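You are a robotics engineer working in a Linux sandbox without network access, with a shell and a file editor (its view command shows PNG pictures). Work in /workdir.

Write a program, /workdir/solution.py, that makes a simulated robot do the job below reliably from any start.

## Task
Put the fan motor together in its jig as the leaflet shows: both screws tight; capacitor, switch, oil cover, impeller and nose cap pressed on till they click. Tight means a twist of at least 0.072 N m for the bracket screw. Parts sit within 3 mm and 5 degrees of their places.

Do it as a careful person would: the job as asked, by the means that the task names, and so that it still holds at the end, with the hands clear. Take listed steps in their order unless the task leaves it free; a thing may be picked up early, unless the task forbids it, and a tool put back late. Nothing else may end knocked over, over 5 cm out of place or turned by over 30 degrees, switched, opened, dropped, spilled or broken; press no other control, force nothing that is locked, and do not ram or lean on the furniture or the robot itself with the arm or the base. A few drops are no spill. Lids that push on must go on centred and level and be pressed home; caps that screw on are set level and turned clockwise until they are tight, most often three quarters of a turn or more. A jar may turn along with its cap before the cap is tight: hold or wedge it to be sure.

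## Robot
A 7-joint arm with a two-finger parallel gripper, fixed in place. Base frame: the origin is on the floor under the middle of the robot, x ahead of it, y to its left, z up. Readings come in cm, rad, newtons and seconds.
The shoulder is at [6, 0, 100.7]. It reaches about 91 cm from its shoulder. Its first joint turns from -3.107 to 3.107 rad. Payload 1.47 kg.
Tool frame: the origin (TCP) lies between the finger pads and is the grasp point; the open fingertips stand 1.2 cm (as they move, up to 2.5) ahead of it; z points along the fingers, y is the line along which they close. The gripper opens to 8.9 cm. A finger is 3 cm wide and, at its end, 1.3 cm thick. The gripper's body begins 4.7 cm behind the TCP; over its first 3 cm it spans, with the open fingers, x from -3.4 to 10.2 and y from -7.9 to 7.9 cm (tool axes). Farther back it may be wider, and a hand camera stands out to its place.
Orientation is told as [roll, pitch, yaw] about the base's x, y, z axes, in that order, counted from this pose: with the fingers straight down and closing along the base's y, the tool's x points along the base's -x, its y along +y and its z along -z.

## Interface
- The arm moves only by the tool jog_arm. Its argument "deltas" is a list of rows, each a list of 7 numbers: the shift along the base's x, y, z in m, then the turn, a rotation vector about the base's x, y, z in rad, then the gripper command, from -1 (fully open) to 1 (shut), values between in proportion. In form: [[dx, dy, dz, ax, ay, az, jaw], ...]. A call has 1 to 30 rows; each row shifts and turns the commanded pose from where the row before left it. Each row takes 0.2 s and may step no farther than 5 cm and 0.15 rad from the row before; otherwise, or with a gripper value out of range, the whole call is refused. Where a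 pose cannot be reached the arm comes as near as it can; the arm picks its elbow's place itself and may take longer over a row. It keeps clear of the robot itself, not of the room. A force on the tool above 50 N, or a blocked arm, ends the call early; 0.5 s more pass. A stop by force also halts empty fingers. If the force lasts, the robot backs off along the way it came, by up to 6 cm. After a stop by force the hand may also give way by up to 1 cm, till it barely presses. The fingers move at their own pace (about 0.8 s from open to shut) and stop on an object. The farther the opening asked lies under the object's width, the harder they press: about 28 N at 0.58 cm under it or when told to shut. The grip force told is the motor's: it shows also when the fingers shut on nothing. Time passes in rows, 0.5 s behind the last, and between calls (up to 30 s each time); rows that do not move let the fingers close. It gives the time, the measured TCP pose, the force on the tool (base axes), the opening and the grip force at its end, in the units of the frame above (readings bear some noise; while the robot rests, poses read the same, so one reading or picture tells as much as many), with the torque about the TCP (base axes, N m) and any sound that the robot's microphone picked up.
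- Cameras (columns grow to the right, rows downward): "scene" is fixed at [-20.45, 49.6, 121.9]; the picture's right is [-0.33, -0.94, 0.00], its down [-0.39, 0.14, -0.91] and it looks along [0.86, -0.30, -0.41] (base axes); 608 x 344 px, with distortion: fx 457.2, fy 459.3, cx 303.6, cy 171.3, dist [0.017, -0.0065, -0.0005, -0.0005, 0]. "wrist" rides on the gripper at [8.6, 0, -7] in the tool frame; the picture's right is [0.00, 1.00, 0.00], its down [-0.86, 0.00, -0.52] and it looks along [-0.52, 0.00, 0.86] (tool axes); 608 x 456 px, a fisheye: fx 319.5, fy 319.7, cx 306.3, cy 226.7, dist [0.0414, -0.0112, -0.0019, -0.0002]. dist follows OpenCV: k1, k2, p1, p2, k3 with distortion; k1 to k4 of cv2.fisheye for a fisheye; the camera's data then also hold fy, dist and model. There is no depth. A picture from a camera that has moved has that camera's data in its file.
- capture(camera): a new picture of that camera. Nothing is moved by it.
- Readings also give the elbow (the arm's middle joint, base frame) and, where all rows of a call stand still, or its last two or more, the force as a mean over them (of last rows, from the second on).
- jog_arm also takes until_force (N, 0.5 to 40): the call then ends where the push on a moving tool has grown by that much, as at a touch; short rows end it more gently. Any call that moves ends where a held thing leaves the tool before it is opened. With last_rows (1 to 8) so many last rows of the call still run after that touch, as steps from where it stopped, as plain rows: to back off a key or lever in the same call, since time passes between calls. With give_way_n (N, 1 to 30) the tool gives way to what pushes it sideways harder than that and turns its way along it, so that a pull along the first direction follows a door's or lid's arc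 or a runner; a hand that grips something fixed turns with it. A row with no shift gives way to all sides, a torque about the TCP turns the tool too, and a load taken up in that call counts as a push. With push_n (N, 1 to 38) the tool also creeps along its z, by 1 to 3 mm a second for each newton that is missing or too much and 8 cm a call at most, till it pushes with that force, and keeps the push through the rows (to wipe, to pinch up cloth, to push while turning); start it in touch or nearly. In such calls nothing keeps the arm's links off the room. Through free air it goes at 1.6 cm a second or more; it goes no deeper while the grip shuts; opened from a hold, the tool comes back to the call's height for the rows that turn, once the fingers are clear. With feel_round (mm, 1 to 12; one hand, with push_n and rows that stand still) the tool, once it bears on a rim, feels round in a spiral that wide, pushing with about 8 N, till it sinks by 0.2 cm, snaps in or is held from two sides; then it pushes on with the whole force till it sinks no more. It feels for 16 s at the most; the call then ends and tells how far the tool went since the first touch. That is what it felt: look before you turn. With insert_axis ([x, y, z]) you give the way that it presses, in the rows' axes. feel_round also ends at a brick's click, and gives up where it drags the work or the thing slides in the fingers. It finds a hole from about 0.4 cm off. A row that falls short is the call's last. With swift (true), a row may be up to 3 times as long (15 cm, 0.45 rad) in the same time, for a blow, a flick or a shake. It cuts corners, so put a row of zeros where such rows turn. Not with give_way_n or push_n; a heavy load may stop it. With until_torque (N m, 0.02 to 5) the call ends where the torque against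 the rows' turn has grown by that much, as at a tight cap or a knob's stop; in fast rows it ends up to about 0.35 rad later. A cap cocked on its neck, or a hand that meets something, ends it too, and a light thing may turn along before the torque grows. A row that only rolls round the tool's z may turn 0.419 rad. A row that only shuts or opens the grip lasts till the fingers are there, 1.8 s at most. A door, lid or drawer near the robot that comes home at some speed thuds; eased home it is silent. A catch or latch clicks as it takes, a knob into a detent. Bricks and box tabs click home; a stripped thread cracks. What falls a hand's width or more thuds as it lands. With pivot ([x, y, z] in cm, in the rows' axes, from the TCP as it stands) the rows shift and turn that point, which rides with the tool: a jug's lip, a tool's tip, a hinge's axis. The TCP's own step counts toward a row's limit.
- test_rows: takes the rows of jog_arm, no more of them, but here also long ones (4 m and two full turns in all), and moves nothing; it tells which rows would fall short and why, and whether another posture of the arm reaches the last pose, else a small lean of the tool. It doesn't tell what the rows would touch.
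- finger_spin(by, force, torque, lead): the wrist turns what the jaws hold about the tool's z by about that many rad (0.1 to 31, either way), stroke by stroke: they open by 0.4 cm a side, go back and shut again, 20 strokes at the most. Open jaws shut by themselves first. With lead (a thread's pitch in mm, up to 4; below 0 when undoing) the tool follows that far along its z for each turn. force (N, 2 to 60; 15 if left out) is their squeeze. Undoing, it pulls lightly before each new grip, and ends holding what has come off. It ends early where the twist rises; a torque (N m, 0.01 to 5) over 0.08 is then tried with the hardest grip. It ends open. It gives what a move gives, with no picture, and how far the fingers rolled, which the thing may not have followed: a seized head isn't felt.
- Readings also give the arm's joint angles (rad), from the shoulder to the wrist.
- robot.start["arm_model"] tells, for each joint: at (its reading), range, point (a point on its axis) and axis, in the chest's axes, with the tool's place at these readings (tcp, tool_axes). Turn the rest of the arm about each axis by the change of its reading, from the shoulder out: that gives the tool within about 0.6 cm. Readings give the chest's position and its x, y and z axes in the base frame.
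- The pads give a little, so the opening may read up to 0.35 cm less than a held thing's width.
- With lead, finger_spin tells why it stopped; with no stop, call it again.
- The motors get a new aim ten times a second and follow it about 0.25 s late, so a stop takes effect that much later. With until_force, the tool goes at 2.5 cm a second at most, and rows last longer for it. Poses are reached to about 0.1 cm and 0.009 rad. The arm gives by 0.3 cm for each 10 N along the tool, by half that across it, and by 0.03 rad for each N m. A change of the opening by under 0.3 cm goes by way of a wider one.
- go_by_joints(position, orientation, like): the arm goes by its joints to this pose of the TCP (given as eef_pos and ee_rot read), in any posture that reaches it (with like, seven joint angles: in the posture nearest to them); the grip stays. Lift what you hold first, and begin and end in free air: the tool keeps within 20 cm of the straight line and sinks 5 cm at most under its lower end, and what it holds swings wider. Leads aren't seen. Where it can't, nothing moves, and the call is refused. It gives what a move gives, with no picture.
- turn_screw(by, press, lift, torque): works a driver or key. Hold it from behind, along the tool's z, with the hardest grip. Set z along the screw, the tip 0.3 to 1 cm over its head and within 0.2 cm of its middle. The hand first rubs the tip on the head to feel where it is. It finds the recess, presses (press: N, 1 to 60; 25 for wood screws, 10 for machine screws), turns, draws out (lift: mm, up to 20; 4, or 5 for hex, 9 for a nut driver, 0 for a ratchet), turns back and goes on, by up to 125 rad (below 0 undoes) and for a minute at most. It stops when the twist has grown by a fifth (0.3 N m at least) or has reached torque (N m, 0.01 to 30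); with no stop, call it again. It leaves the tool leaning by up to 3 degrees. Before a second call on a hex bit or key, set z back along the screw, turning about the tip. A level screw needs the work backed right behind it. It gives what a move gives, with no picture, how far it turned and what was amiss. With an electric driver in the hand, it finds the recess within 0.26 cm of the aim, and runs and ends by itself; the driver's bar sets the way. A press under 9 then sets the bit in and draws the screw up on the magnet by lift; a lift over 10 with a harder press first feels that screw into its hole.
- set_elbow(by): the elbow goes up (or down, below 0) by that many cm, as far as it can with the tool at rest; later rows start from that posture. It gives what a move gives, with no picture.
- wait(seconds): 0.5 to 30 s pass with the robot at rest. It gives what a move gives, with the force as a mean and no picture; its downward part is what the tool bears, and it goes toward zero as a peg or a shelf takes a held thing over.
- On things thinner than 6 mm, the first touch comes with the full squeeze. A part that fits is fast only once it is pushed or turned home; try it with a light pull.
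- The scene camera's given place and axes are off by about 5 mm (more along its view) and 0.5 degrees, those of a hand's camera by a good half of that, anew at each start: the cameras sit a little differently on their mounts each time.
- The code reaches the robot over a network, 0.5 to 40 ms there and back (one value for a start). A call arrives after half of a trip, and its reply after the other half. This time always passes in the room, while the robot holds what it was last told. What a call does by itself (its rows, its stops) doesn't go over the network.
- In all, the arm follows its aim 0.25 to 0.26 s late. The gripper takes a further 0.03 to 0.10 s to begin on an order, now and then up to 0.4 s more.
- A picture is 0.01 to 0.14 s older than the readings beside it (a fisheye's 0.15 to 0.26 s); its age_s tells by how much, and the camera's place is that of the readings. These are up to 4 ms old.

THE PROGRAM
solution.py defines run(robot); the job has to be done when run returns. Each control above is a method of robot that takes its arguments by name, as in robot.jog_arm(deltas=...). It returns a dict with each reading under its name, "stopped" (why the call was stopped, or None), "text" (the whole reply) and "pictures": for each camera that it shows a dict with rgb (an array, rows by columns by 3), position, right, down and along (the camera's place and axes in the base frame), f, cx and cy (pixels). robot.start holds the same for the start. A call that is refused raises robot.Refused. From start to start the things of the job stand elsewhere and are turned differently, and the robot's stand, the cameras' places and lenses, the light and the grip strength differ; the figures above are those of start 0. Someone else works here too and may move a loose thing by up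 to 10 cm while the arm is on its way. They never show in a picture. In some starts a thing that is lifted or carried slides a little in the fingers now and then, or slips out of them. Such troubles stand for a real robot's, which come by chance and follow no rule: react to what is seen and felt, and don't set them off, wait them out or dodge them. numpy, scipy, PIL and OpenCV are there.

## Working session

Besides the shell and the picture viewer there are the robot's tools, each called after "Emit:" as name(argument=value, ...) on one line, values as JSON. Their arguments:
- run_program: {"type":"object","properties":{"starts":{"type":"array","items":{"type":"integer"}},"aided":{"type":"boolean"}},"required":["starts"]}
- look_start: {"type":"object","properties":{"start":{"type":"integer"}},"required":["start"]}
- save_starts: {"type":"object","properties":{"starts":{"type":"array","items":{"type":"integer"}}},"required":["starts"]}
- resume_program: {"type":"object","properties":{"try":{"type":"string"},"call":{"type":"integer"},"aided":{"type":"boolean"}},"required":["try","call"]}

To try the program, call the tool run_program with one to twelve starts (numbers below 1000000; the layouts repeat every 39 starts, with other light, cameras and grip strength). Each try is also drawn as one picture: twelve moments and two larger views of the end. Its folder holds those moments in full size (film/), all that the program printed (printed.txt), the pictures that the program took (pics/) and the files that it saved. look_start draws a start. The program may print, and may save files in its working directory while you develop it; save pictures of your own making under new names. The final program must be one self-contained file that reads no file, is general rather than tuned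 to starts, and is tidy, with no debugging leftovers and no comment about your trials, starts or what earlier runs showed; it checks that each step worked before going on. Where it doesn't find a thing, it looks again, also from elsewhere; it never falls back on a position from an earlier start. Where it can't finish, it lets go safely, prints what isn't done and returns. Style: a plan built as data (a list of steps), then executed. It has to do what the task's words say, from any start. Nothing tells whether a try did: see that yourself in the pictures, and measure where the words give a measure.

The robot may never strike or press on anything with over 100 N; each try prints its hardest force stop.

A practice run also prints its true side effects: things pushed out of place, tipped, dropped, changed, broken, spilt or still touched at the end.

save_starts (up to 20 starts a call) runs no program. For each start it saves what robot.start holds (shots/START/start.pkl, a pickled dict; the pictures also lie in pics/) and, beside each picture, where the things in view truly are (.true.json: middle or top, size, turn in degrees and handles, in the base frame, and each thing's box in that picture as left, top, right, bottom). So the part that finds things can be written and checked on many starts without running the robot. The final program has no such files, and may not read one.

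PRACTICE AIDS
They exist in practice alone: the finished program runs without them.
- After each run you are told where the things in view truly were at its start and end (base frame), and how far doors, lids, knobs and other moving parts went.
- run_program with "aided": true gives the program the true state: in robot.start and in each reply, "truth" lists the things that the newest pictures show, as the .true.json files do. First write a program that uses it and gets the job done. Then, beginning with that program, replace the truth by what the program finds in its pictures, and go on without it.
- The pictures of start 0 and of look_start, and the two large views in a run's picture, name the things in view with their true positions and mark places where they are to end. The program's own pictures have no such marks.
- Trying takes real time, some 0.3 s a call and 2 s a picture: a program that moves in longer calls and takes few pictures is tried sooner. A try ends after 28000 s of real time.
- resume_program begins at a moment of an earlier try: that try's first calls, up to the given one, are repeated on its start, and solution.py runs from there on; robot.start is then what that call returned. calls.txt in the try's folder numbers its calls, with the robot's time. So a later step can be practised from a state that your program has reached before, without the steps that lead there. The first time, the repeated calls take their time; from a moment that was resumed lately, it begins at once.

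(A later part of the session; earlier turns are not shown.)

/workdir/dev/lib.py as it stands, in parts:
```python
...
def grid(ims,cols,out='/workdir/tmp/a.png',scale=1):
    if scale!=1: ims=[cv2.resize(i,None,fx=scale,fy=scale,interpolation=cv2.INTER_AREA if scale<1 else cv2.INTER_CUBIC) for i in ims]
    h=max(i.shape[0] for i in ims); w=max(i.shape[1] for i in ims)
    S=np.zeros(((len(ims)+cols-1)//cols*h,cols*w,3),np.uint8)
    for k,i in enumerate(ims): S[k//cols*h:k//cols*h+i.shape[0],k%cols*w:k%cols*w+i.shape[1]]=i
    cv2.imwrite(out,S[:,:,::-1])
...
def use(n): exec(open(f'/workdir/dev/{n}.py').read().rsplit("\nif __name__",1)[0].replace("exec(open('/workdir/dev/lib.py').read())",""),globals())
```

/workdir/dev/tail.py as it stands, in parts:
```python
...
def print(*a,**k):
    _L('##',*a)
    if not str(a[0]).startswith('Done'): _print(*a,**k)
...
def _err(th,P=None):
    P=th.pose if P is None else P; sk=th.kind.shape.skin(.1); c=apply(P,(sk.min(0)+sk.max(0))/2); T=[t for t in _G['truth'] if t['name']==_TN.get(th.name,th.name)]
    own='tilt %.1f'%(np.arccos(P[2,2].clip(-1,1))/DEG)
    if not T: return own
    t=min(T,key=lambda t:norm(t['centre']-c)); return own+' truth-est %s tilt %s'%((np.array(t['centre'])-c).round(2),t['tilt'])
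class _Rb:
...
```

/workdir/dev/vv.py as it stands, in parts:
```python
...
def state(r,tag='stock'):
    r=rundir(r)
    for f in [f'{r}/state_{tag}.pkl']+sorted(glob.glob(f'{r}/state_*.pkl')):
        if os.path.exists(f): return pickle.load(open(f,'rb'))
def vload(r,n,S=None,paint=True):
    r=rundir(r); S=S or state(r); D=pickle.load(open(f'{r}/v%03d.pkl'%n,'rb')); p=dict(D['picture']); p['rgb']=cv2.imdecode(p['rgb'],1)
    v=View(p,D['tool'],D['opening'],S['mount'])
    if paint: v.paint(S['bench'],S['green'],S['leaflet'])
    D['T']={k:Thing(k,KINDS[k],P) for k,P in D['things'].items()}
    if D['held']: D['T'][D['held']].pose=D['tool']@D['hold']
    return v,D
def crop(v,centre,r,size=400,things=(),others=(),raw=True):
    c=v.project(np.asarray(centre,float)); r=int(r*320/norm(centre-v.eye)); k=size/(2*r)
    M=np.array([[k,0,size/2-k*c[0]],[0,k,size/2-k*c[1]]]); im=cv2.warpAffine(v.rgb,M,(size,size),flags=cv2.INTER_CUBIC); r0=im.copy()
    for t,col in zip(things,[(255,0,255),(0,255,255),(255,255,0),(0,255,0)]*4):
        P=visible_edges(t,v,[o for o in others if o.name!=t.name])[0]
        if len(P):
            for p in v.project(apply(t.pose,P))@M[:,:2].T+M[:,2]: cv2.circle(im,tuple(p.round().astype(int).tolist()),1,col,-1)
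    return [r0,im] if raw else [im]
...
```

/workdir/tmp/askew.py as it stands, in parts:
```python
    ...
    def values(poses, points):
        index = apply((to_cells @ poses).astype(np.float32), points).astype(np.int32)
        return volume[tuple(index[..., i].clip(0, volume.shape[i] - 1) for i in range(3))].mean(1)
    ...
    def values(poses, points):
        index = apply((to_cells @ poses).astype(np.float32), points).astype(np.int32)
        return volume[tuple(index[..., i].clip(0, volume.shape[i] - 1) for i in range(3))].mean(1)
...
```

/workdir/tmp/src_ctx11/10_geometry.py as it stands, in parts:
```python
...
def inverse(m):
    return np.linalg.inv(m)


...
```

Emit:
run_program(starts=[78,79,44,46,39,75], aided=true)

```text
start 78: the program ran to its end; ended at 2408 s after 1532 calls; force stops 0; side effects: fan spacer on the floor; picture: runs/052_start78/film.png
truly, at the start (base frame, cm): motor foot bracket middle [36.8, 39.0, 76.8], turned 69.0 degrees; plain bush middle [71.5, 30.7, 74.8], turned 148.0 degrees; wound stator middle [54.4, 48.2, 75.8], turned -59.0 degrees; rotor middle [67.9, 14.3, 79.3], turned 82.0 degrees; shaft spacer middle [55.0, 16.5, 74.5], turned -55.0 degrees; motor top bracket middle [43.6, 52.4, 74.6], turned -123.0 degrees; flanged bush middle [67.1, 7.8, 74.8], turned 20.0 degrees; run capacitor middle [59.5, 14.5, 74.7], turned -156.0 degrees; bracket screw middle [60.5, 33.8, 75.0], turned -50.0 degrees; bracket screw middle [48.9, 35.5, 75.0], turned 104.0 degrees; speed switch middle [76.2, 12.5, 74.7], turned 69.0 degrees; oil cover middle [74.7, 8.9, 74.6], turned -50.0 degrees; fan impeller middle [66.3, 40.5, 75.1], turned -45.0 degrees; nose cap middle [84.6, 17.7, 75.0], turned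 117.0 degrees
truly, at the end (base frame, cm): motor foot bracket middle [55.9, 27.8, 78.0], turned -45.0 degrees; wound stator middle [55.8, 27.7, 78.3], turned 135.0 degrees; rotor middle [55.9, 27.7, 81.0], turned 146.0 degrees; motor top bracket middle [43.6, 52.4, 74.6], turned -123.0 degrees; flanged bush middle [67.1, 7.8, 74.8], turned 20.0 degrees; run capacitor middle [52.7, 24.5, 77.4], turned 135.0 degrees; bracket screw middle [60.5, 33.8, 75.0], turned -50.0 degrees; bracket screw middle [48.9, 35.5, 75.0], turned 104.0 degrees; speed switch middle [59.1, 31.0, 77.3], turned 135.0 degrees; oil cover middle [65.8, 18.3, 74.6], turned -10.0 degrees; fan impeller middle [66.3, 40.5, 75.1], turned -45.0 degrees; nose cap middle [84.6, 17.7, 75.0], turned 117.0 degrees; green cross screwdriver middle [81.0, 28.7, 75.5], turned -43.0 degrees; protection card middle [39.8, 59.2, 76.3], turned -45.0 degrees; leaflet middle [80.5, 52.2, 87.3], turned -45.0 degrees; yellow link bar middle [29.3, 55.5, 74.8], turned -45.0 degrees
Trouble in fitting the switch: dev drop.
Trouble in fitting the switch: dev drop.
Trouble in fitting the capacitor: the capacitor has moved.
Trouble in fitting the capacitor: dev drop.
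Trouble in fitting the plain bush: dev drop.
Trouble in fitting the stator: dev drop.
Trouble in fitting the rotor: dev drop.
Trouble in fitting the rotor: the rotor is not in its place.
Trouble in fitting the spacer: dev drop.
Trouble in fitting the spacer: the spacer is not to be found.
Trouble in fitting the spacer: the spacer is not to be found.
Trouble in fitting the spacer: the spacer is not to be found.
Trouble in fitting the spacer: the spacer is not to be found.
Trouble in fitting the spacer: the spacer is not to be found.
Trouble in fitting the spacer: the spacer is not to be found.
Trouble in fitting the spacer: the spacer is not to be found.
Stopped: the spacer is not to be found. Not done: fitting the spacer, fitting the top bracket, fitting the first screw, fitting the second screw, fitting the flanged bush, fitting the oil cover, fitting the impeller, fitting the nose cap, aligning the impeller.

start 79: the program ran to its end; ended at 1565 s after 883 calls; force stops 0; side effects: fan capacitor on the floor; picture: runs/052_start79/film.png
truly, at the start (base frame, cm): motor foot bracket middle [23.6, 42.5, 76.8], turned 158.0 degrees; plain bush middle [36.9, 19.1, 74.8], turned 97.0 degrees; wound stator middle [37.9, 45.9, 75.8], turned -51.0 degrees; rotor middle [73.0, 23.7, 75.3], turned 135.0 degrees; shaft spacer middle [41.3, 15.7, 74.5], turned -144.0 degrees; motor top bracket middle [37.9, 59.5, 74.6], turned 101.0 degrees; flanged bush middle [35.1, 35.1, 74.8], turned 153.0 degrees; run capacitor middle [52.7, 13.7, 74.7], turned 46.0 degrees; bracket screw middle [43.4, 35.9, 75.0], turned -21.0 degrees; bracket screw middle [59.8, 11.0, 75.0], turned 114.0 degrees; speed switch middle [55.1, 29.4, 74.7], turned 151.0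 degrees; oil cover middle [55.1, 5.1, 74.6], turned -128.0 degrees; fan impeller middle [52.2, 40.4, 75.1], turned -45.0 degrees; nose cap middle [65.7, 14.1, 75.0], turned -120.0 degrees; green cross screwdriver middle [66.5, 28.9, 75.5], turned -37.0 degrees; leaflet middle [67.7, 52.0, 87.3], turned -46.0 degrees
truly, at the end (base frame, cm): motor foot bracket middle [41.9, 27.7, 78.0], turned -45.0 degrees; plain bush middle [36.9, 19.1, 74.8], turned 97.0 degrees; wound stator middle [37.9, 45.9, 75.8], turned -51.0 degrees; rotor middle [73.0, 23.7, 75.4], turned 135.0 degrees; shaft spacer middle [41.3, 15.7, 74.5], turned -144.0 degrees; motor top bracket middle [37.9, 59.5, 74.6], turned 101.0 degrees; flanged bush middle [35.1, 35.1, 74.8], turned 153.0 degrees; bracket screw middle [43.4, 35.9, 75.0], turned -21.0 degrees; bracket screw middle [60.6, 11.9, 74.3], turned 159.0 degrees; speed switch middle [45.1, 30.8, 77.3], turned 135.0 degrees; oil cover middle [55.1, 5.1, 74.6], turned -128.0 degrees; fan impeller middle [52.2, 40.4, 75.1], turned -45.0 degrees; nose cap middle [65.7, 14.1, 75.0], turned -120.0 degrees; green cross screwdriver middle [66.5, 28.9, 75.5], turned -38.0 degrees; protection card middle [25.7, 59.2, 76.3], turned -45.0 degrees; yellow link bar middle [15.2, 55.5, 74.8], turned -45.0 degrees
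Trouble in fitting the foot bracket: dev drop.
Trouble in fitting the switch: dev drop.
Trouble in fitting the capacitor: dev drop.
Trouble in fitting the capacitor: the capacitor is not to be found.
Trouble in fitting the capacitor: the capacitor is not to be found.
Trouble in fitting the capacitor: the capacitor is not to be found.
Trouble in fitting the capacitor: the fingers did not close on the capacitor.
Trouble in fitting the capacitor: cannot reshape array of size 0 into shape (0,newaxis,3).
Trouble in fitting the capacitor: there is no way to take the capacitor.
Trouble in fitting the capacitor: cannot reshape array of size 0 into shape (0,newaxis,3).
Stopped: cannot reshape array of size 0 into shape (0,newaxis,3). Not done: fitting the capacitor, fitting the plain bush, fitting the stator, fitting the rotor, fitting the spacer, fitting the top bracket, fitting the first screw, fitting the second screw, fitting the flanged bush, fitting the oil cover, fitting the impeller, fitting the nose cap, aligning the impeller.

start 44: the program ran to its end; ended at 500 s after 237 calls; force stops 0; side effects: none; picture: runs/052_start44/film.png
truly, at the start (base frame, cm): motor foot bracket middle [36.2, 35.8, 76.8], turned -49.0 degrees; plain bush middle [53.7, 12.3, 74.8], turned -79.0 degrees; wound stator middle [29.3, 48.1, 75.8], turned 45.0 degrees; rotor middle [39.7, 24.1, 79.3], turned 42.0 degrees; shaft spacer middle [57.3, 9.9, 74.5], turned 105.0 degrees; motor top bracket middle [43.6, 48.9, 74.6], turned 109.0 degrees; flanged bush middle [68.3, 10.3, 74.8], turned 12.0 degrees; run capacitor middle [72.9, 25.4, 74.7], turned 155.0 degrees; bracket screw middle [57.3, 3.8, 75.0], turned 131.0 degrees; speed switch middle [63.1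, 7.4, 74.7], turned -130.0 degrees; oil cover middle [49.7, 15.2, 74.6], turned -140.0 degrees; fan impeller middle [56.6, 42.0, 75.1], turned -39.0 degrees; nose cap middle [57.0, 18.5, 75.0], turned -22.0 degrees; protection card middle [32.8, 59.2, 76.3], turned -45.0 degrees; yellow link bar middle [22.3, 55.5, 74.8], turned -45.0 degrees; blue link bar middle [15.9, 52.0, 74.8], turned -45.0 degrees
truly, at the end (base frame, cm): motor foot bracket middle [48.9, 27.6, 78.0], turned -45.0 degrees; plain bush middle [53.7, 12.3, 74.8], turned -79.0 degrees; wound stator middle [29.3, 48.1, 75.8], turned 45.0 degrees; rotor middle [39.7, 24.1, 79.3], turned 42.0 degrees; shaft spacer middle [57.3, 9.9, 74.5], turned 105.0 degrees; motor top bracket middle [43.6, 48.9, 74.6], turned 109.0 degrees; flanged bush middle [68.3, 10.3, 74.8], turned 12.0 degrees; run capacitor middle [72.9, 25.4, 74.7], turned 155.0 degrees; bracket screw middle [60.9, 13.6, 75.0], turned 118.0 degrees; bracket screw middle [57.3, 3.8, 75.0], turned 131.0 degrees; speed switch middle [59.1, 25.9, 74.7], turned -5.0 degrees; oil cover middle [49.7, 15.2, 74.6], turned -140.0 degrees; fan impeller middle [56.6, 42.0, 75.1], turned -39.0 degrees; nose cap middle [57.0, 18.5, 75.0], turned -22.0 degrees; green cross screwdriver middle [73.6, 28.7, 75.5], turned -44.0 degrees; protection card middle [32.8, 59.2, 76.3], turned -45.0 degrees
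Trouble in fitting the foot bracket: dev drop.
Trouble in fitting the switch: dev drop.
Trouble in fitting the switch: there is no way to take the switch.
Trouble in fitting the switch: there is no way to take the switch.
Trouble in fitting the switch: there is no way to take the switch.
Trouble in fitting the switch: there is no way to take the switch.
Trouble in fitting the switch: there is no way to take the switch.
Trouble in fitting the switch: there is no way to take the switch.
Trouble in fitting the switch: there is no way to take the switch.
Stopped: there is no way to take the switch. Not done: fitting the switch, fitting the capacitor, fitting the plain bush, fitting the stator, fitting the rotor, fitting the spacer, fitting the top bracket, fitting the first screw, fitting the second screw, fitting the flanged bush, fitting the oil cover, fitting the impeller, fitting the nose cap, aligning the impeller.

start 46: the program ran to its end; ended at 1389 s after 797 calls; force stops 0; side effects: none; picture: runs/052_start46/film.png
truly, at the start (base frame, cm): motor foot bracket middle [17.0, 42.3, 76.8], turned 168.0 degrees; plain bush middle [40.9, 7.7, 74.8], turned -103.0 degrees; wound stator middle [32.6, 46.6, 75.8], turned -42.0 degrees; rotor middle [28.8, 21.8, 79.3], turned -121.0 degrees; shaft spacer middle [62.3, 14.5, 74.5], turned -59.0 degrees; motor top bracket middle [36.3, 54.5, 74.6], turned 120.0 degrees; flanged bush middle [37.5, 11.9, 74.8], turned 10.0 degrees; run capacitor middle [55.8, 12.7, 74.7], turned -95.0 degrees; bracket screw middle [41.9, 13.7, 75.0], turned 162.0 degrees; bracket screw middle [35.1, 11.8, 75.0], turned -103.0 degrees; speed switch middle [47.7, 7.7, 74.7], turned 44.0 degrees; oil cover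 middle [44.0, 17.7, 74.6], turned -160.0 degrees; fan impeller middle [45.1, 40.5, 75.1], turned -45.0 degrees; nose cap middle [27.6, 34.9, 75.0], turned -117.0 degrees; green cross screwdriver middle [58.5, 28.6, 75.5], turned -44.0 degrees
truly, at the end (base frame, cm): motor foot bracket middle [34.8, 27.7, 78.0], turned -45.0 degrees; plain bush middle [21.7, 33.0, 74.9], turned -45.0 degrees; wound stator middle [32.6, 46.6, 75.8], turned -42.0 degrees; rotor middle [28.8, 21.8, 79.3], turned -121.0 degrees; shaft spacer middle [62.3, 14.5, 74.5], turned -59.0 degrees; motor top bracket middle [36.3, 54.5, 74.6], turned 120.0 degrees; flanged bush middle [37.5, 11.9, 74.8], turned 10.0 degrees; run capacitor middle [31.5, 24.5, 77.4], turned 135.0 degrees; bracket screw middle [41.9, 13.7, 75.0], turned 162.0 degrees; bracket screw middle [35.1, 11.8, 75.0], turned -103.0 degrees; speed switch middle [38.0, 30.8, 77.3], turned 135.0 degrees; oil cover middle [44.0, 17.7, 74.6], turned -160.0 degrees; fan impeller middle [45.1, 40.5, 75.1], turned -45.0 degrees; nose cap middle [27.6, 34.9, 75.0], turned -117.0 degrees; green cross screwdriver middle [58.5, 28.6, 75.5], turned -44.0 degrees; protection card middle [18.6, 59.2, 76.3], turned -45.0 degrees
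Trouble in fitting the foot bracket: dev drop.
Trouble in fitting the capacitor: dev drop.
Trouble in fitting the plain bush: dev drop.
Trouble in fitting the plain bush: the plain bush has moved.
Trouble in fitting the plain bush: stopped in row 1: the held thing left the tool; the commanded pose is now the measured one.
Trouble in fitting the plain bush: the plain bush has moved.
Stopped: fitting the plain bush comes to no end. Not done: fitting the plain bush, fitting the stator, fitting the rotor, fitting the spacer, fitting the top bracket, fitting the first screw, fitting the second screw, fitting the flanged bush, fitting the oil cover, fitting the impeller, fitting the nose cap, aligning the impeller.

start 39: the program ran to its end; ended at 1631 s after 898 calls; force stops 0; side effects: none; picture: runs/052_start39/film.png
truly, at the start (base frame, cm): motor foot bracket middle [36.8, 39.0, 76.8], turned 69.0 degrees; plain bush middle [71.5, 30.6, 74.8], turned 148.0 degrees; wound stator middle [54.4, 48.2, 75.8], turned -59.0 degrees; rotor middle [67.9, 14.3, 79.3], turned 82.0 degrees; shaft spacer middle [55.0, 16.4, 74.5], turned -55.0 degrees; motor top bracket middle [43.6, 52.4, 74.6], turned -123.0 degrees; flanged bush middle [67.1, 7.8, 74.8], turned 20.0 degrees; run capacitor middle [59.5, 14.5, 74.7], turned -156.0 degrees; bracket screw middle [60.5, 33.8, 75.0], turned -50.0 degrees; bracket screw middle [48.9, 35.5, 75.0], turned 104.0 degrees; speed switch middle [76.2, 12.5, 74.7], turned 69.0 degrees; oil cover middle [74.7, 8.9, 74.6], turned -50.0 degrees; fan impeller middle [66.3, 40.4, 75.1], turned -45.0 degrees; nose cap middle [84.6, 17.7, 75.0], turned 116.0 degrees; protection card middle [39.8, 59.2, 76.3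], turned -45.0 degrees; yellow link bar middle [29.4, 55.5, 74.8], turned -45.0 degrees
truly, at the end (base frame, cm): motor foot bracket middle [56.0, 27.6, 78.0], turned -45.0 degrees; wound stator middle [56.0, 27.6, 78.3], turned 135.0 degrees; rotor middle [56.0, 27.6, 81.0], turned -71.0 degrees; shaft spacer middle [57.0, 24.1, 76.9], turned -79.0 degrees; motor top bracket middle [43.6, 52.4, 74.6], turned -123.0 degrees; flanged bush middle [67.1, 7.6, 74.8], turned 20.0 degrees; run capacitor middle [52.8, 24.4, 77.4], turned 135.0 degrees; bracket screw middle [60.5, 33.8, 75.0], turned -50.0 degrees; bracket screw middle [48.9, 35.5, 75.0], turned 104.0 degrees; speed switch middle [59.2, 30.8, 77.3], turned 135.0 degrees; oil cover middle [67.0, 10.6, 74.6], turned -41.0 degrees; fan impeller middle [66.3, 40.4, 75.1], turned -42.0 degrees; nose cap middle [84.6, 17.7, 75.0], turned 116.0 degrees; green cross screwdriver middle [81.0, 28.6, 75.5], turned -43.0 degrees; protection card middle [39.8, 59.2, 76.3], turned -45.0 degrees; leaflet middle [80.5, 52.2, 87.3], turned -45.0 degrees
Trouble in fitting the foot bracket: dev drop.
Trouble in fitting the switch: the fingers met something beside the switch.
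Trouble in fitting the switch: the fingers met something beside the switch.
Trouble in fitting the switch: dev drop.
Trouble in fitting the switch: dev drop.
Trouble in fitting the capacitor: dev drop.
Trouble in fitting the plain bush: dev drop.
Trouble in fitting the stator: the stator has slipped in the fingers.
Trouble in fitting the stator: dev drop.
Trouble in fitting the rotor: dev drop.
Trouble in fitting the spacer: dev drop.
Trouble in fitting the spacer: there is no way to take the spacer.
Trouble in fitting the spacer: there is no way to take the spacer.
Trouble in fitting the spacer: there is no way to take the spacer.
Trouble in fitting the spacer: there is no way to take the spacer.
Trouble in fitting the spacer: there is no way to take the spacer.
Trouble in fitting the spacer: there is no way to take the spacer.
Trouble in fitting the spacer: there is no way to take the spacer.
Stopped: there is no way to take the spacer. Not done: fitting the spacer, fitting the top bracket, fitting the first screw, fitting the second screw, fitting the flanged bush, fitting the oil cover, fitting the impeller, fitting the nose cap, aligning the impeller.

start 75: the program ran to its end; ended at 2858 s after 1718 calls; force stops 0; side effects: none; picture: runs/052_start75/film.png
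truly, at the start (base frame, cm): motor foot bracket middle [24.7, 41.7, 76.8], turned -29.0 degrees; plain bush middle [72.8, 18.6, 74.8], turned -54.0 degrees; wound stator middle [36.3, 47.6, 75.8], turned -33.0 degrees; rotor middle [31.8, 33.0, 79.3], turned 22.0 degrees; shaft spacer middle [53.4, 7.1, 74.5], turned 117.0 degrees; motor top bracket middle [43.3, 53.3, 74.6], turned -31.0 degrees; flanged bush middle [48.3, 15.5, 74.8], turned 13.0 degrees; run capacitor middle [50.0, 23.0, 74.7], turned -116.0 degrees; bracket screw middle [42.0, 20.6, 76.2], turned -37.0 degrees; speed switch middle [53.2, 28.0, 74.7], turned 134.0 degrees; oil cover middle [59.4, 9.6, 74.6], turned 155.0 degrees; fan impeller middle [51.2, 40.1, 75.1], turned 150.0 degrees; nose cap middle [44.3, 12.4, 75.0], turned 30.0 degrees; green cross screwdriver middle [69.5, 29.7, 75.5], turned -49.0 degrees; leaflet middle [66.4, 52.2, 87.3], turned -45.0 degrees
truly, at the end (base frame, cm): motor foot bracket middle [41.9, 27.7, 78.0], turned -45.0 degrees; wound stator middle [41.8, 27.6, 78.3], turned -45.0 degrees; rotor middle [16.9, -0.5, 5.9], turned -172.0 degrees; shaft spacer middle [53.4, 7.1, 74.5], turned 117.0 degrees; motor top bracket middle [43.3, 53.3, 74.6], turned -31.0 degrees; flanged bush middle [48.3, 15.5, 74.8], turned 13.0 degrees; run capacitor middle [38.6, 24.4, 77.4], turned 135.0 degrees; bracket screw middle [45.5, 17.2, 74.3], turned -121.0 degrees; speed switch middle [45.0, 30.9, 77.3], turned 135.0 degrees; oil cover middle [59.4, 9.6, 74.6], turned 155.0 degrees; fan impeller middle [51.2, 40.1, 75.1], turned 150.0 degrees; nose cap middle [44.3, 12.4, 75.0], turned 30.0 degrees; yellow link bar middle [15.2, 55.5, 74.8], turned -45.0 degrees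; protection card middle [25.7, 59.2, 76.3], turned -45.0 degrees; blade fuse middle [29.6, 63.1, 76.1], turned -45.0 degrees
Trouble in fitting the foot bracket: dev drop.
Trouble in fitting the switch: the held thing left the tool; the commanded pose is now the measured one.
Trouble in fitting the capacitor: dev drop.
Trouble in fitting the plain bush: dev drop.
Trouble in fitting the stator: dev drop.
Trouble in fitting the stator: the stator does not go in.
Trouble in fitting the rotor: dev drop.
Trouble in fitting the rotor: the rotor is not to be found.
Trouble in fitting the rotor: the rotor is not to be found.
Trouble in fitting the rotor: the rotor is not to be found.
Trouble in fitting the rotor: the rotor is not to be found.
Trouble in fitting the rotor: the rotor is not to be found.
Trouble in fitting the rotor: the rotor is not to be found.
Traceback (most recent call last):
  File "solution.py", line 1590, in travel
    arm.swing(down, angles)
    ~~~~~~~~~^^^^^^^^^^^^^^
  File "solution.py", line 2479, in _swing2
    _swing(s,goal,joints,halvings)
    ~~~~~~^^^^^^^^^^^^^^^^^^^^^^^^
  File "solution.py", line 575, in swing
    self.call("go_by_joints", position=goal[:3, 3].tolist(), orientation=angles.tolist(), like=joints.tolist())
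    ~~~~~~~~~^^^^^^^^^^^^^^^^^^^^^^^^^^^^^^^^^^^^^^^^^^^^^^^^^^^^^^^^^^^^^^^^^^^^^^^^^^^^^^^^^^^^^^^^^^^^^^^^^^
  File "solution.py", line 531, in call
    self.reply = getattr(self.robot, control)(**arguments)
                 ~~~~~~~~~~~~~~~~~~~~~~~~~~~~^^^^^^^^^^^^^
  File "solution.py", line 2392, in f
    if _G['calls']>2200 or _tm.time()-_G['t0']>3000: raise RuntimeError('dev cap')
                                                     ^^^^^^^^^^^^^^^^^^^^^^^^^^^^^
RuntimeError: dev cap
```

```bash
cd /workdir; rm tmp/stress.txt; for s in 78 79 44 46 39 75; do echo "== $s"; grep -E "DROP|SHOVE|examine|STOP" runs/052_start$s/log.txt | awk '/DROP|STOP/{print; n=2; next} /SHOVE/{print;next} /examine/&&/True/&&n>0{print; n=0}' | sed 's/truth-est/te/; s/  */ /g; s/the held thing left the tool.*/SLIP/' | cut -c1-120 | head -30; done
```

```text
== 78
 [110] DROP oil cover f 0.48 [ 6.64 2.78 11.56]
 [122] examine switch v30 True 0.51 [24.95 3.74 0.75] tilt 90.0 te [-0.04 -0.02 -0.05] tilt 90
 [138] DROP switch f 0.38 [ 7.91 3.28 11.52]
 [172] examine switch v42 True 0.30 [16.54 1.58 1.26] tilt 49.0 te [ 0. -0.02 0.03] tilt 50
 [276] DROP capacitor f 0.96 [-12.08 -5.26 5.21]
 [288] examine capacitor v65 True 0.38 [-11.01 -5.84 0.71] tilt 90.0 te [ 0.02 0.04 -0.01] tilt 90
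 [353] DROP plain bush f 0.37 [5.5 9.28 6.63]
 [365] examine plain bush v78 True 0.57 [5.59 7.59 0.8 ] tilt 0.0 te [0.04 0.01 0. ] tilt 0
 [420] DROP stator f 0.29 [-10.65 10.82 6.86]
 [432] examine stator v91 True 0.33 [-10.62 10.83 1.78] tilt 0.0 te [0. 0.05 0.02] tilt 0
 [485] DROP rotor f 0.99 [ 0.15 0.14 14.81]
 [552] examine rotor v119 True 0.16 [-0.59 -0.02 6.77] tilt 19.3 te [-0.09 -0.02 0.04] tilt 19
 [605] DROP spacer f 0.80 [ 1.45 -3.24 13.44]
== 79
 [65] DROP foot bracket f 0.54 [-10.29 -3.06 4.79]
 [77] examine foot bracket v22 True 0.39 [-10.48 -2.82 2.25] tilt 13.7 te [-0.09 0.05 0.02] tilt 14
 [129] DROP switch f 0.72 [-8.5 0.22 9.24]
 [155] examine switch v40 True 0.46 [-10.35 -6.35 0.75] tilt 90.0 te [-0.05 -0.03 -0.05] tilt 90
 [245] DROP capacitor f 0.81 [ 8.18 -1.7 15.08]
 [799] examine capacitor v226 True 0.27 [ 9.97 16.63 1.76] tilt 7.0 te [ 2.31 -15.06 -74.77] tilt 90
 [842] SHOVE capacitor tilt 63.3 te [ 1.89 -16.38 -74.52] tilt 90
 [872] SHOVE capacitor tilt 66.5 te [ 1.7 -16.04 -75.04] tilt 90
 [881] SHOVE capacitor tilt 113.3 te [ 1.8 -15.82 -74.48] tilt 90
== 44
 [71] DROP foot bracket f 0.79 [-3.29 -0.33 4.64]
 [83] examine foot bracket v23 True 0.38 [-3.11 -0.19 2.75] tilt 0.2 te [0.06 0.05 0.08] tilt 0
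 [141] DROP switch f 0.23 [16.09 -1.01 9.19]
 [168] examine switch v41 True 0.40 [8.49 5.24 0.75] tilt 90.0 te [ 0.05 -0.06 -0.05] tilt 90
 [168] SHOVE switch tilt 90.0 te [ 0.05 -0.06 -0.05] tilt 90
 [182] SHOVE switch tilt 90.0 te [ 0.02 0.02 -0.05] tilt 90
 [191] SHOVE switch tilt 90.0 te [ 0.01 0.03 -0.05] tilt 90
 [200] SHOVE switch tilt 90.0 te [ 0.03 0.01 -0.05] tilt 90
 [209] SHOVE switch tilt 90.0 te [ 0.04 0.02 -0.05] tilt 90
 [218] SHOVE switch tilt 90.0 te [ 0.02 0.02 -0.05] tilt 90
 [227] SHOVE switch tilt 90.0 te [ 0.03 0. -0.05] tilt 90
 [236] SHOVE switch tilt 90.0 te [ 0.03 0.02 -0.05] tilt 90
== 46
 [69] DROP foot bracket f 0.28 [-16.04 -3.16 4.93]
 [81] examine foot bracket v23 True 0.46 [-15.96 -2.09 1.02] tilt 0.0 te [ 0.03 -0.07 0. ] tilt 0
 [230] DROP capacitor f 0.62 [-20.05 3.96 6.13]
 [257] examine capacitor v55 True 0.35 [-27.12 1.74 0.71] tilt 90.0 te [ 0.02 -0.04 -0.01] tilt 90
 [352] DROP plain bush f 0.40 [12.03 -4.55 6.98]
 [364] examine plain bush v74 True 0.31 [ 8.09 -1.04 0.8 ] tilt 0.0 te [ 0.07 -0.12 0.1 ] tilt 90
 [573] STOP jog_arm stopped in row 1: SLIP
 [583] examine plain bush v119 True 0.32 [-11.09 -3.12 0.87] tilt 90.0 te [ 0.02 -0.11 0.03] tilt 90
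== 39
 [61] DROP foot bracket f 0.64 [-7.24 0.26 4.84]
 [73] examine foot bracket v20 True 0.41 [-7.67 0.09 2.92] tilt 1.9 te [-0.03 0.08 0.01] tilt 2
 [169] DROP oil cover f 0.41 [ 8.06 2.17 12.52]
 [180] examine switch v41 True 0.49 [24.94 3.72 0.75] tilt 90.0 te [-0.05 -0.02 -0.05] tilt 90
 [196] DROP switch f 0.52 [ 3.71 4.24 10.59]
 [222] examine switch v51 True 0.30 [ 1.76 14.6 1.33] tilt 91.6 te [0. 0.03 0.07] tilt 92
 [320] DROP capacitor f 0.54 [ 8.87 -3.05 4.72]
 [332] examine capacitor v72 True 0.40 [11.48 -2.63 0.71] tilt 90.0 te [-0.05 -0.01 -0.01] tilt 90
 [400] DROP plain bush f 0.80 [1.56 3.42 8.02]
 [426] examine plain bush v90 True 0.51 [14.09 0.96 0.87] tilt 90.0 te [-0. 0.02 0.03] tilt 90
 [603] DROP stator f 0.31 [-10.15 10.68 7.06]
 [619] examine stator v127 True 0.31 [-10.11 10.7 1.78] tilt 0.0 te [0.02 0.02 0.02] tilt 0
 [676] DROP rotor f 0.38 [11.35 0.2 9.86]
 [687] examine rotor v140 True 0.32 [16.7 0.5 1.35] tilt 90.0 te [-0.08 0.04 0.15] tilt 87
 [802] DROP spacer f 0.67 [ 3.22 -1.76 14.21]
 [817] examine spacer v168 True 0.42 [ 3.21 -1.66 2.92] tilt 0.0 te [ 0.04 -0.03 -0.02] tilt 0
 [817] SHOVE spacer tilt 0.0 te [ 0.04 -0.03 -0.02] tilt 0
 [830] SHOVE spacer tilt 0.0 te [ 0. 0.02 -0.02] tilt 0
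 [843] SHOVE spacer tilt 0.0 te [ 0.04 -0.02 -0.02] tilt 0
 [854] SHOVE spacer tilt 0.0 te [ 0.03 -0.03 -0.02] tilt 0
 [867] SHOVE spacer tilt 0.0 te [ 0.04 -0.01 -0.02] tilt 0
 [880] SHOVE spacer tilt 0.0 te [ 0.01 -0.03 -0.02] tilt 0
 [893] SHOVE spacer tilt 9.0 te [ 0. -0.02 -0.14] tilt 0
== 75
 [58] DROP foot bracket f 0.94 [-1.18 0.31 8.62]
 [72] examine foot bracket v21 True 0.35 [ 2.23 -0.14 2.71] tilt 6.3 te [0.08 0.05 0.13] tilt 6
 [129] STOP go_by_joints SLIP
 [140] examine switch v34 True 0.44 [-10.92 6.26 0.75] tilt 90.0 te [-0.02 0.03 -0.05] tilt 90
 [262] DROP capacitor f 0.21 [4.27 3.52 8.7 ]
 [276] examine capacitor v63 True 0.23 [8.88 7.71 2.03] tilt 34.3 te [0.02 0. 0.01] tilt 34
 [339] DROP plain bush f 0.55 [11.46 10.83 7.45]
 [351] examine plain bush v76 True 0.47 [11.39 10.74 2.73] tilt 2.4 te [ 0.02 -0.01 0.07] tilt 0
 [404] DROP stator f 0.90 [-1.33 1.39 10.89]
 [421] examine stator v91 True 0.20 [0.33 0.44 4.21] tilt 0.5 te [ 0.02 -0.05 -0.01] tilt 0
 [646] DROP rotor f 0.74 [-3.18 -2.28 11.57]
```

```bash
cd /workdir && for f in runs/04[1-9]*/log.txt runs/05[01]*/log.txt; do grep -E "left the tool|examine|pick|inspect" $f | awk -v f=$(basename $(dirname $f)) '/pick/{p=$3" "$4} /STOP/{printf "%s %s %s %s -> ", f,$1,$3,p; n=1; next} /examine|inspect/&&/True/&&n>0{print $2,$3,$4,$5,$6,$7,$8,$9,$10,$11,$12,$13; n=0} END{if(n)print "none"}'; done | cut -c1-150; ls -d runs/04[1-9]* runs/05[01]* | wc -l
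```

```text
041_start42 [636] jog_arm first screw -> examine first screw v107 True 0.33 [29.02 4.79 1.27] tilt 0.0 truth-est
042_start41 [630] jog_arm first screw -> inspect v102 first screw True score 0.15 [-0. 0. 0.] tilt 0.0
042_start45 [616] jog_arm first screw -> 042_start45 [632] jog_arm first screw -> inspect v97 first screw True score 0.17 [0. 0. 0.] tilt 0.0
042_start45 [854] jog_arm second screw -> 042_start45 [868] jog_arm second screw -> inspect v115 second screw True score 0.16 [0. 0. 0.] tilt 0.0
042_start79 [653] jog_arm first screw -> 042_start79 [665] jog_arm first screw -> inspect v102 first screw True score 0.12 [-0. -0. 0.] tilt 0.0
043_start7 [280] go_by_joints stator cost -> examine stator v287 True 0.20 [-6.05 8.68 2.23] tilt 14.3 truth-est [
043_start7 [1804] go_by_joints impeller cost -> examine impeller v371 True 0.39 [-0.55 10.06 1.37] tilt 8.3 truth-est [
045_start42 [1583] jog_arm screwdriver cost -> none
047_start42 [1127] jog_arm second screw -> 047_start42 [1261] jog_arm second screw -> inspect v122 second screw True score 0.17 [-0. 0. 0.] tilt 0.0
047_start42 [1602] jog_arm second screw -> none
047_start43 [823] jog_arm second screw -> inspect v129 second screw True score 0.25 [ 0. 0. -0.5] tilt
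047_start49 [358] go_by_joints rotor cost -> examine rotor v74 True 0.38 [-26.93 8.07 1.35] tilt 90.0 truth-est [
047_start49 [651] jog_arm first screw -> inspect v113 first screw True score 0.21 [ 0. 0. -0.5] tilt
047_start59 [259] jog_arm plain bush -> examine plain bush v58 True 0.32 [-2.09 -2.85 3.06] tilt 112.4 truth-est
047_start59 [319] go_by_joints plain bush -> examine plain bush v69 True 0.55 [-4.56 -5.12 2. ] tilt 0.0
048_start48 [984] jog_arm second screw -> inspect v113 second screw True score 0.28 [ 0. 0. -0.5] tilt
048_start50 [691] jog_arm first screw -> inspect v111 first screw True score 0.17 [-0. 0. -0.5] tilt 0.0
048_start53 [887] jog_arm second screw -> inspect v128 second screw True score 0.26 [ 0. 0. -0.5] tilt
048_start78 [835] jog_arm second screw -> inspect v115 second screw True score 0.17 [-0. 0. -0.5] tilt 0.0
049_start51 [304] go_by_joints plain bush -> examine plain bush v70 True 0.76 [ 8.38 -3.56 0.8 ] tilt
049_start51 [697] jog_arm first screw -> examine first screw v235 True 0.16 [18.73 25.48 0.78] tilt 180.0 truth-est
049_start52 [596] jog_arm first screw -> inspect v112 first screw True score 0.16 [-0. 0. -0.5] tilt 0.0
049_start52 [770] jog_arm second screw -> inspect v124 second screw True score 0.19 [ 0. 0. -0.5] tilt
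049_start56 [636] jog_arm first screw -> 049_start56 [651] jog_arm first screw -> inspect v103 first screw True score 0.17 [ 0. 0. -0.5] tilt
049_start56 [847] jog_arm second screw -> 049_start56 [891] jog_arm second screw -> 049_start56 [912] jog_arm second screw -> 049_start56 [950] jog_ar
049_start58 [655] jog_arm first screw -> inspect v110 first screw True score 0.15 [-0. -0. -0.5] tilt 0.0
049_start58 [815] jog_arm second screw -> inspect v121 second screw True score 0.28 [ 0. 0. -0.5] tilt
049_start60 [224] jog_arm plain bush -> examine plain bush v49 True 0.68 [19.9 -5.13 0.8 ] tilt 0.0
049_start60 [283] go_by_joints stator cost -> examine stator v69 True 0.26 [-4.75 15.05 2.07] tilt 6.8 truth-est [0.02
049_start60 [582] jog_arm first screw -> inspect v110 first screw True score 0.13 [ 0. 0. -0.5] tilt
049_start61 [495] jog_arm first screw -> inspect v94 first screw True score 0.17 [ 0. 0. -0.5] tilt
049_start62 [276] go_by_joints plain bush -> examine plain bush v59 True 0.42 [0.73 2.06 3.21] tilt 0.0 truth-est
049_start62 [301] jog_arm plain bush -> examine plain bush v66 True 0.27 [ 0.89 -2.69 3.37] tilt 62.1
049_start62 [327] jog_arm plain bush -> examine plain bush v71 True 0.33 [ 0.5 -2.66 3.17] tilt 48.3
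049_start62 [770] jog_arm first screw -> inspect v129 first screw True score 0.13 [-0. 0. -0.5] tilt 0.0
049_start62 [996] jog_arm second screw -> 049_start62 [1012] jog_arm second screw -> 049_start62 [1049] jog_arm second screw -> inspect v142 second sc
050_start64 [259] go_by_joints stator cost -> none
050_start70 [977] jog_arm second screw -> examine second screw v157 True 0.39 [-18.33 0.13 0.37] tilt 83.0 truth-est
050_start70 [1175] jog_arm flanged bush -> examine flanged bush v171 True 0.52 [22.14 -2.17 1. ] tilt 0.0
051_start67 [442] go_by_joints plain bush -> examine plain bush v75 True 0.53 [18.39 0.83 0.8 ] tilt 0.0
051_start67 [570] jog_arm stator cost -> inspect v89 stator True score 0.21 [ 0.02 -0.05 0. ] tilt
051_start72 [73] go_by_joints foot bracket -> examine foot bracket v23 True 0.44 [-3.34 3.31 2.82] tilt 0.0 truth-est
051_start72 [306] jog_arm plain bush -> examine plain bush v66 True 0.78 [-10.33 10.11 0.8 ] tilt 0.0
051_start75 [99] go_by_joints switch cost -> examine switch v35 True 0.23 [-6.71 12.69 1.43] tilt 6.1 truth-est [0.17
051_start75 [338] go_by_joints stator cost -> examine stator v76 True 0.21 [-14.61 4.56 2.72] tilt 90.0 truth-est [-0.09
48
```

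```bash
cd /workdir && sed -n '/DROP plain/,$p' runs/052_start46/log.txt | grep -vE "gripped" | sed 's/truth-est/te/; s/  */ /g; s/the held thing left the tool.*/SLIP/; s/steady.*moved/m/' | cut -c1-135 | head -48
```

```text
 [352] DROP plain bush f 0.40 [12.03 -4.55 6.98]
 [354] ## Trouble in fitting the plain bush: dev drop.
 [364] examine plain bush v74 True 0.31 [ 8.09 -1.04 0.8 ] tilt 0.0 te [ 0.07 -0.12 0.1 ] tilt 90
 [364] pick plain bush cost 1.6 w 1.74 tilts [-8, -8] gaps 0.6 0.0 0.6 to [0.07 0.12 1.6 ] q7 [-1.5 1.3]
 [369] ## Trouble in fitting the plain bush: the plain bush has moved.
 [379] examine plain bush v77 True 0.49 [ 8.23 -1.06 0.87] tilt 90.0 te [-0. -0.01 0.03] tilt 90
 [379] pick plain bush cost 1.7 w 1.74 tilts [0, 0] gaps 0.35 0.0 0.6 to [-13. -4.6 0.87] q7 [0.9 0.3]
 [393] hold v80 w 1.79 True m [0. 0. 0.] [ 0. -0. -0.] tilt 90.0 te [ 0.08 -0.01 0.05] tilt 90
 [398] hold v81 w 1.76 True m [ 0. -0. 0.] [ 0. -0. -0.] tilt 90.0 te [0.05 0.02 0.06] tilt 90
 [409] examine plain bush v83 True 0.45 [-13.2 -5.36 0.87] tilt 90.0 te [-0.01 -0.01 0.03] tilt 90
 [409] pick plain bush cost 0.6 w 1.74 tilts [-8, -8] gaps 0.6 0.0 0.6 to [20. -1.6 0.87] q7 [ 0.3 -0.4]
 [422] hold v86 w 1.72 True m [-0. -0. -0.] [-0. -0. -0.] tilt 89.9 te [0.01 0.07 0.01] tilt 90
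 [427] hold v87 w 1.72 True m [0. 0. 0.] [ 0. -0. -0.] tilt 90.0 te [0.01 0.07 0.02] tilt 90
 [438] examine plain bush v89 True 0.56 [20.04 -2.34 0.87] tilt 90.0 te [-0.06 0.04 0.03] tilt 90
 [438] pick plain bush cost 0.6 w 1.74 tilts [-8, -8] gaps 0.6 0.0 0.6 to [-13. -4.6 0.87] q7 [-0.4 0.3]
 [451] hold v92 w 1.76 True m [0. 0. 0.] [ 0. -0. 0.] tilt 90.1 te [-0.01 0.01 0.02] tilt 90
 [456] hold v93 w 1.76 True m [-0. 0. 0.] [-0. -0. -0.] tilt 89.9 te [ 0.01 0.03 -0.03] tilt 90
 [467] examine plain bush v95 True 0.46 [-12.98 -5.33 0.87] tilt 90.0 te [0.02 0.01 0.03] tilt 90
 [467] pick plain bush cost 0.6 w 1.74 tilts [-8, -8] gaps 0.6 0.0 0.6 to [20. -1.6 0.87] q7 [ 0.2 -0.4]
 [481] hold v98 w 1.74 True m [-0. -0. 0.] [-0. 0. -0.] tilt 90.0 te [ 0.03 0.1 -0.04] tilt 90
 [486] hold v99 w 1.74 True m [-0. -0. 0.] [-0. 0. 0.] tilt 89.9 te [ 0.04 0.06 -0.01] tilt 90
 [497] examine plain bush v101 True 0.56 [20.04 -2.3 0.87] tilt 90.0 te [0.02 0.01 0.03] tilt 90
 [497] pick plain bush cost 0.6 w 1.74 tilts [-8, -8] gaps 0.6 0.0 0.6 to [-13. -4.6 0.87] q7 [-0.4 0.3]
 [510] hold v104 w 1.77 True m [ 0. -0. -0.] [ 0. -0. 0.] tilt 90.0 te [-0.01 0.06 0.04] tilt 90
 [515] hold v105 w 1.77 True m [-0. 0. -0.] [-0. 0. 0.] tilt 89.9 te [0.01 0.02 0.06] tilt 90
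 [526] examine plain bush v107 True 0.45 [-12.93 -5.34 0.87] tilt 90.0 te [-0.01 -0.04 0.03] tilt 90
 [526] pick plain bush cost 0.6 w 1.74 tilts [-8, -8] gaps 0.6 0.0 0.6 to [20. -1.6 0.87] q7 [ 0.2 -0.4]
 [539] hold v110 w 1.76 True m [ 0. -0. 0.] [-0. -0. -0.] tilt 90.0 te [0.1 0.09 0.02] tilt 90
 [544] hold v111 w 1.70 True m [ 0. -0. 0.] [ 0. -0. 0.] tilt 90.0 te [ 0.02 0.01 -0.05] tilt 92
 [555] examine plain bush v113 True 0.53 [19.97 -2.24 0.87] tilt 90.0 te [-0.08 0.02 0.03] tilt 90
 [555] pick plain bush cost 4.8 w 1.74 tilts [60, -30] gaps 0.6 0.0 0.6 to [-13. -5.4 0. ] q7 [ 2.6 -0.1]
 [568] hold v116 w 1.71 True m [0. 0. 0.] [ 0. -0. -0.] tilt 90.0 te [ 0.01 -0.04 0.04] tilt 90
 [570] ['heard: thud']
 [572] hold v117 w 0.01 False m [0. 0. 0.] [0. 0. 0.] tilt 0.1 te [ 2.95 0.15 -2.95] tilt 90
 [573] STOP jog_arm stopped in row 1: SLIP
 [573] ## Trouble in fitting the plain bush: stopped in row 1: SLIP
 [583] examine plain bush v119 True 0.32 [-11.09 -3.12 0.87] tilt 90.0 te [ 0.02 -0.11 0.03] tilt 90
 [583] pick plain bush cost 3.3 w 1.74 tilts [67, -23] gaps 0.6 0.0 0.6 to [-13. -5.4 0. ] q7 [2.6 0. ]
 [589] POSTURE v120 [ 1.8 0.6 -0. 2.2 -1. 1.4 2.8] [ 2.3 0.6 -0.6 2.2 -0.7 1.1 2.6]
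 [589] GONE plain bush v120
 [589] ## Trouble in fitting the plain bush: the plain bush has moved.
 [600] examine plain bush v122 False 0.04 [-11.09 -3.12 0.87] tilt 90.0 te [2.42 7.89 0.03] tilt 90
 [615] examine plain bush v127 True 0.57 [-14.97 4.1 0.87] tilt 90.0 te [0.06 0.04 0.03] tilt 90
 [615] pick plain bush cost 0.7 w 1.74 tilts [-8, -8] gaps 0.6 0.0 0.6 to [20. -1.6 0.87] q7 [-0.8 -0.4]
 [629] hold v130 w 1.81 True m [-0. -0. 0.] [0. 0. 0.] tilt 90.0 te [0. 0.06 0.06] tilt 90
 [634] hold v131 w 1.81 True m [0. 0. 0.] [ 0. 0. -0.] tilt 90.0 te [0.04 0.03 0.05] tilt 90
 [645] examine plain bush v133 True 0.50 [19.99 -2.3 0.87] tilt 90.0 te [-0.05 -0.03 0.03] tilt 90
 [645] pick plain bush cost 0.6 w 1.74 tilts [-8, -8] gaps 0.6 0.0 0.6 to [-13. -4.6 0.87] q7 [-0.4 0.3]
```

```bash
cd /workdir && cat > tmp/t.py <<'EOF'
exec(open('/workdir/dev/lib.py').read()); use('redet')
ims=[]
for run,name,ns in (('052_start44','switch',[42,43]),('052_start39','spacer',[169,170])):
    for n in ns:
        v,D=vload(run,n,paint=False); t=D['T'][name]; ims+=crop(v,t.middle,7,380,[t],D['T'].values(),raw=False)
    S=state(run); print(name,(inverse(S['bench'])@t.pose).round(2))
grid(ims,4)
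EOF
python tmp/t.py; sed -n 50,70p dev/fake.py
```

```text
switch [[-0.84  0.   -0.54  9.32]
 [-0.54  0.    0.84  5.65]
 [ 0.    1.   -0.    0.75]
 [ 0.    0.    0.    1.  ]]
spacer [[-0.41  0.91 -0.    3.21]
 [-0.91 -0.41 -0.   -1.66]
 [-0.    0.    1.    2.41]
 [ 0.    0.    0.    1.  ]]
        x=nl(g)
        if x[1]<1 or not x[2]: LINE.append('m'*(x[1]<1)+'hub'*(not x[2]))
        return x
    c.next_leg=next_leg
    globals()['print']=lambda *a:LINE.append('##'+str(a[0]))
    c.leave_door(); todo=PLAN[1:]; A.align=lambda st:(h.twirl(c.things[st.part],st,.1),True)[1]
    d=c.things['screwdriver']; d.pose=next(resting_poses(d,Relief(c.bench,c.room.leaflet)))
    if os.environ.get('FROM'):
        k=int(os.environ['FROM']); todo=PLAN[k:k+int(os.environ.get('N',1))]
        for st in PLAN[:k]:
            if isinstance(st,Fitting): c.things[st.part].pose=shifted(A.seat(st),-.5*EZ*('screw' in st.part)); c.fitted.append(c.things[st.part])
        c.look_round(c.bench[:3,3]+5*EZ,19)
    else: c.survey()
    for st in todo:
        try: A.carry_out(st)
        except Trouble as e: LINE.append('STOP '+str(e)); break
    A.stand_clear()
    L=[x for i,x in enumerate(LINE) if i==0 or LINE[i-1]!=x]
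    sys.stdout.write('%s %.0fs %s\n'%(a,time.time()-t0,' | '.join(L)[:600]))
def cellat(run,n,srun=None):
    S=state(srun or run); r=Rb(S['start']); r.obj=0; A=Assembly(r); c=A.cell
```

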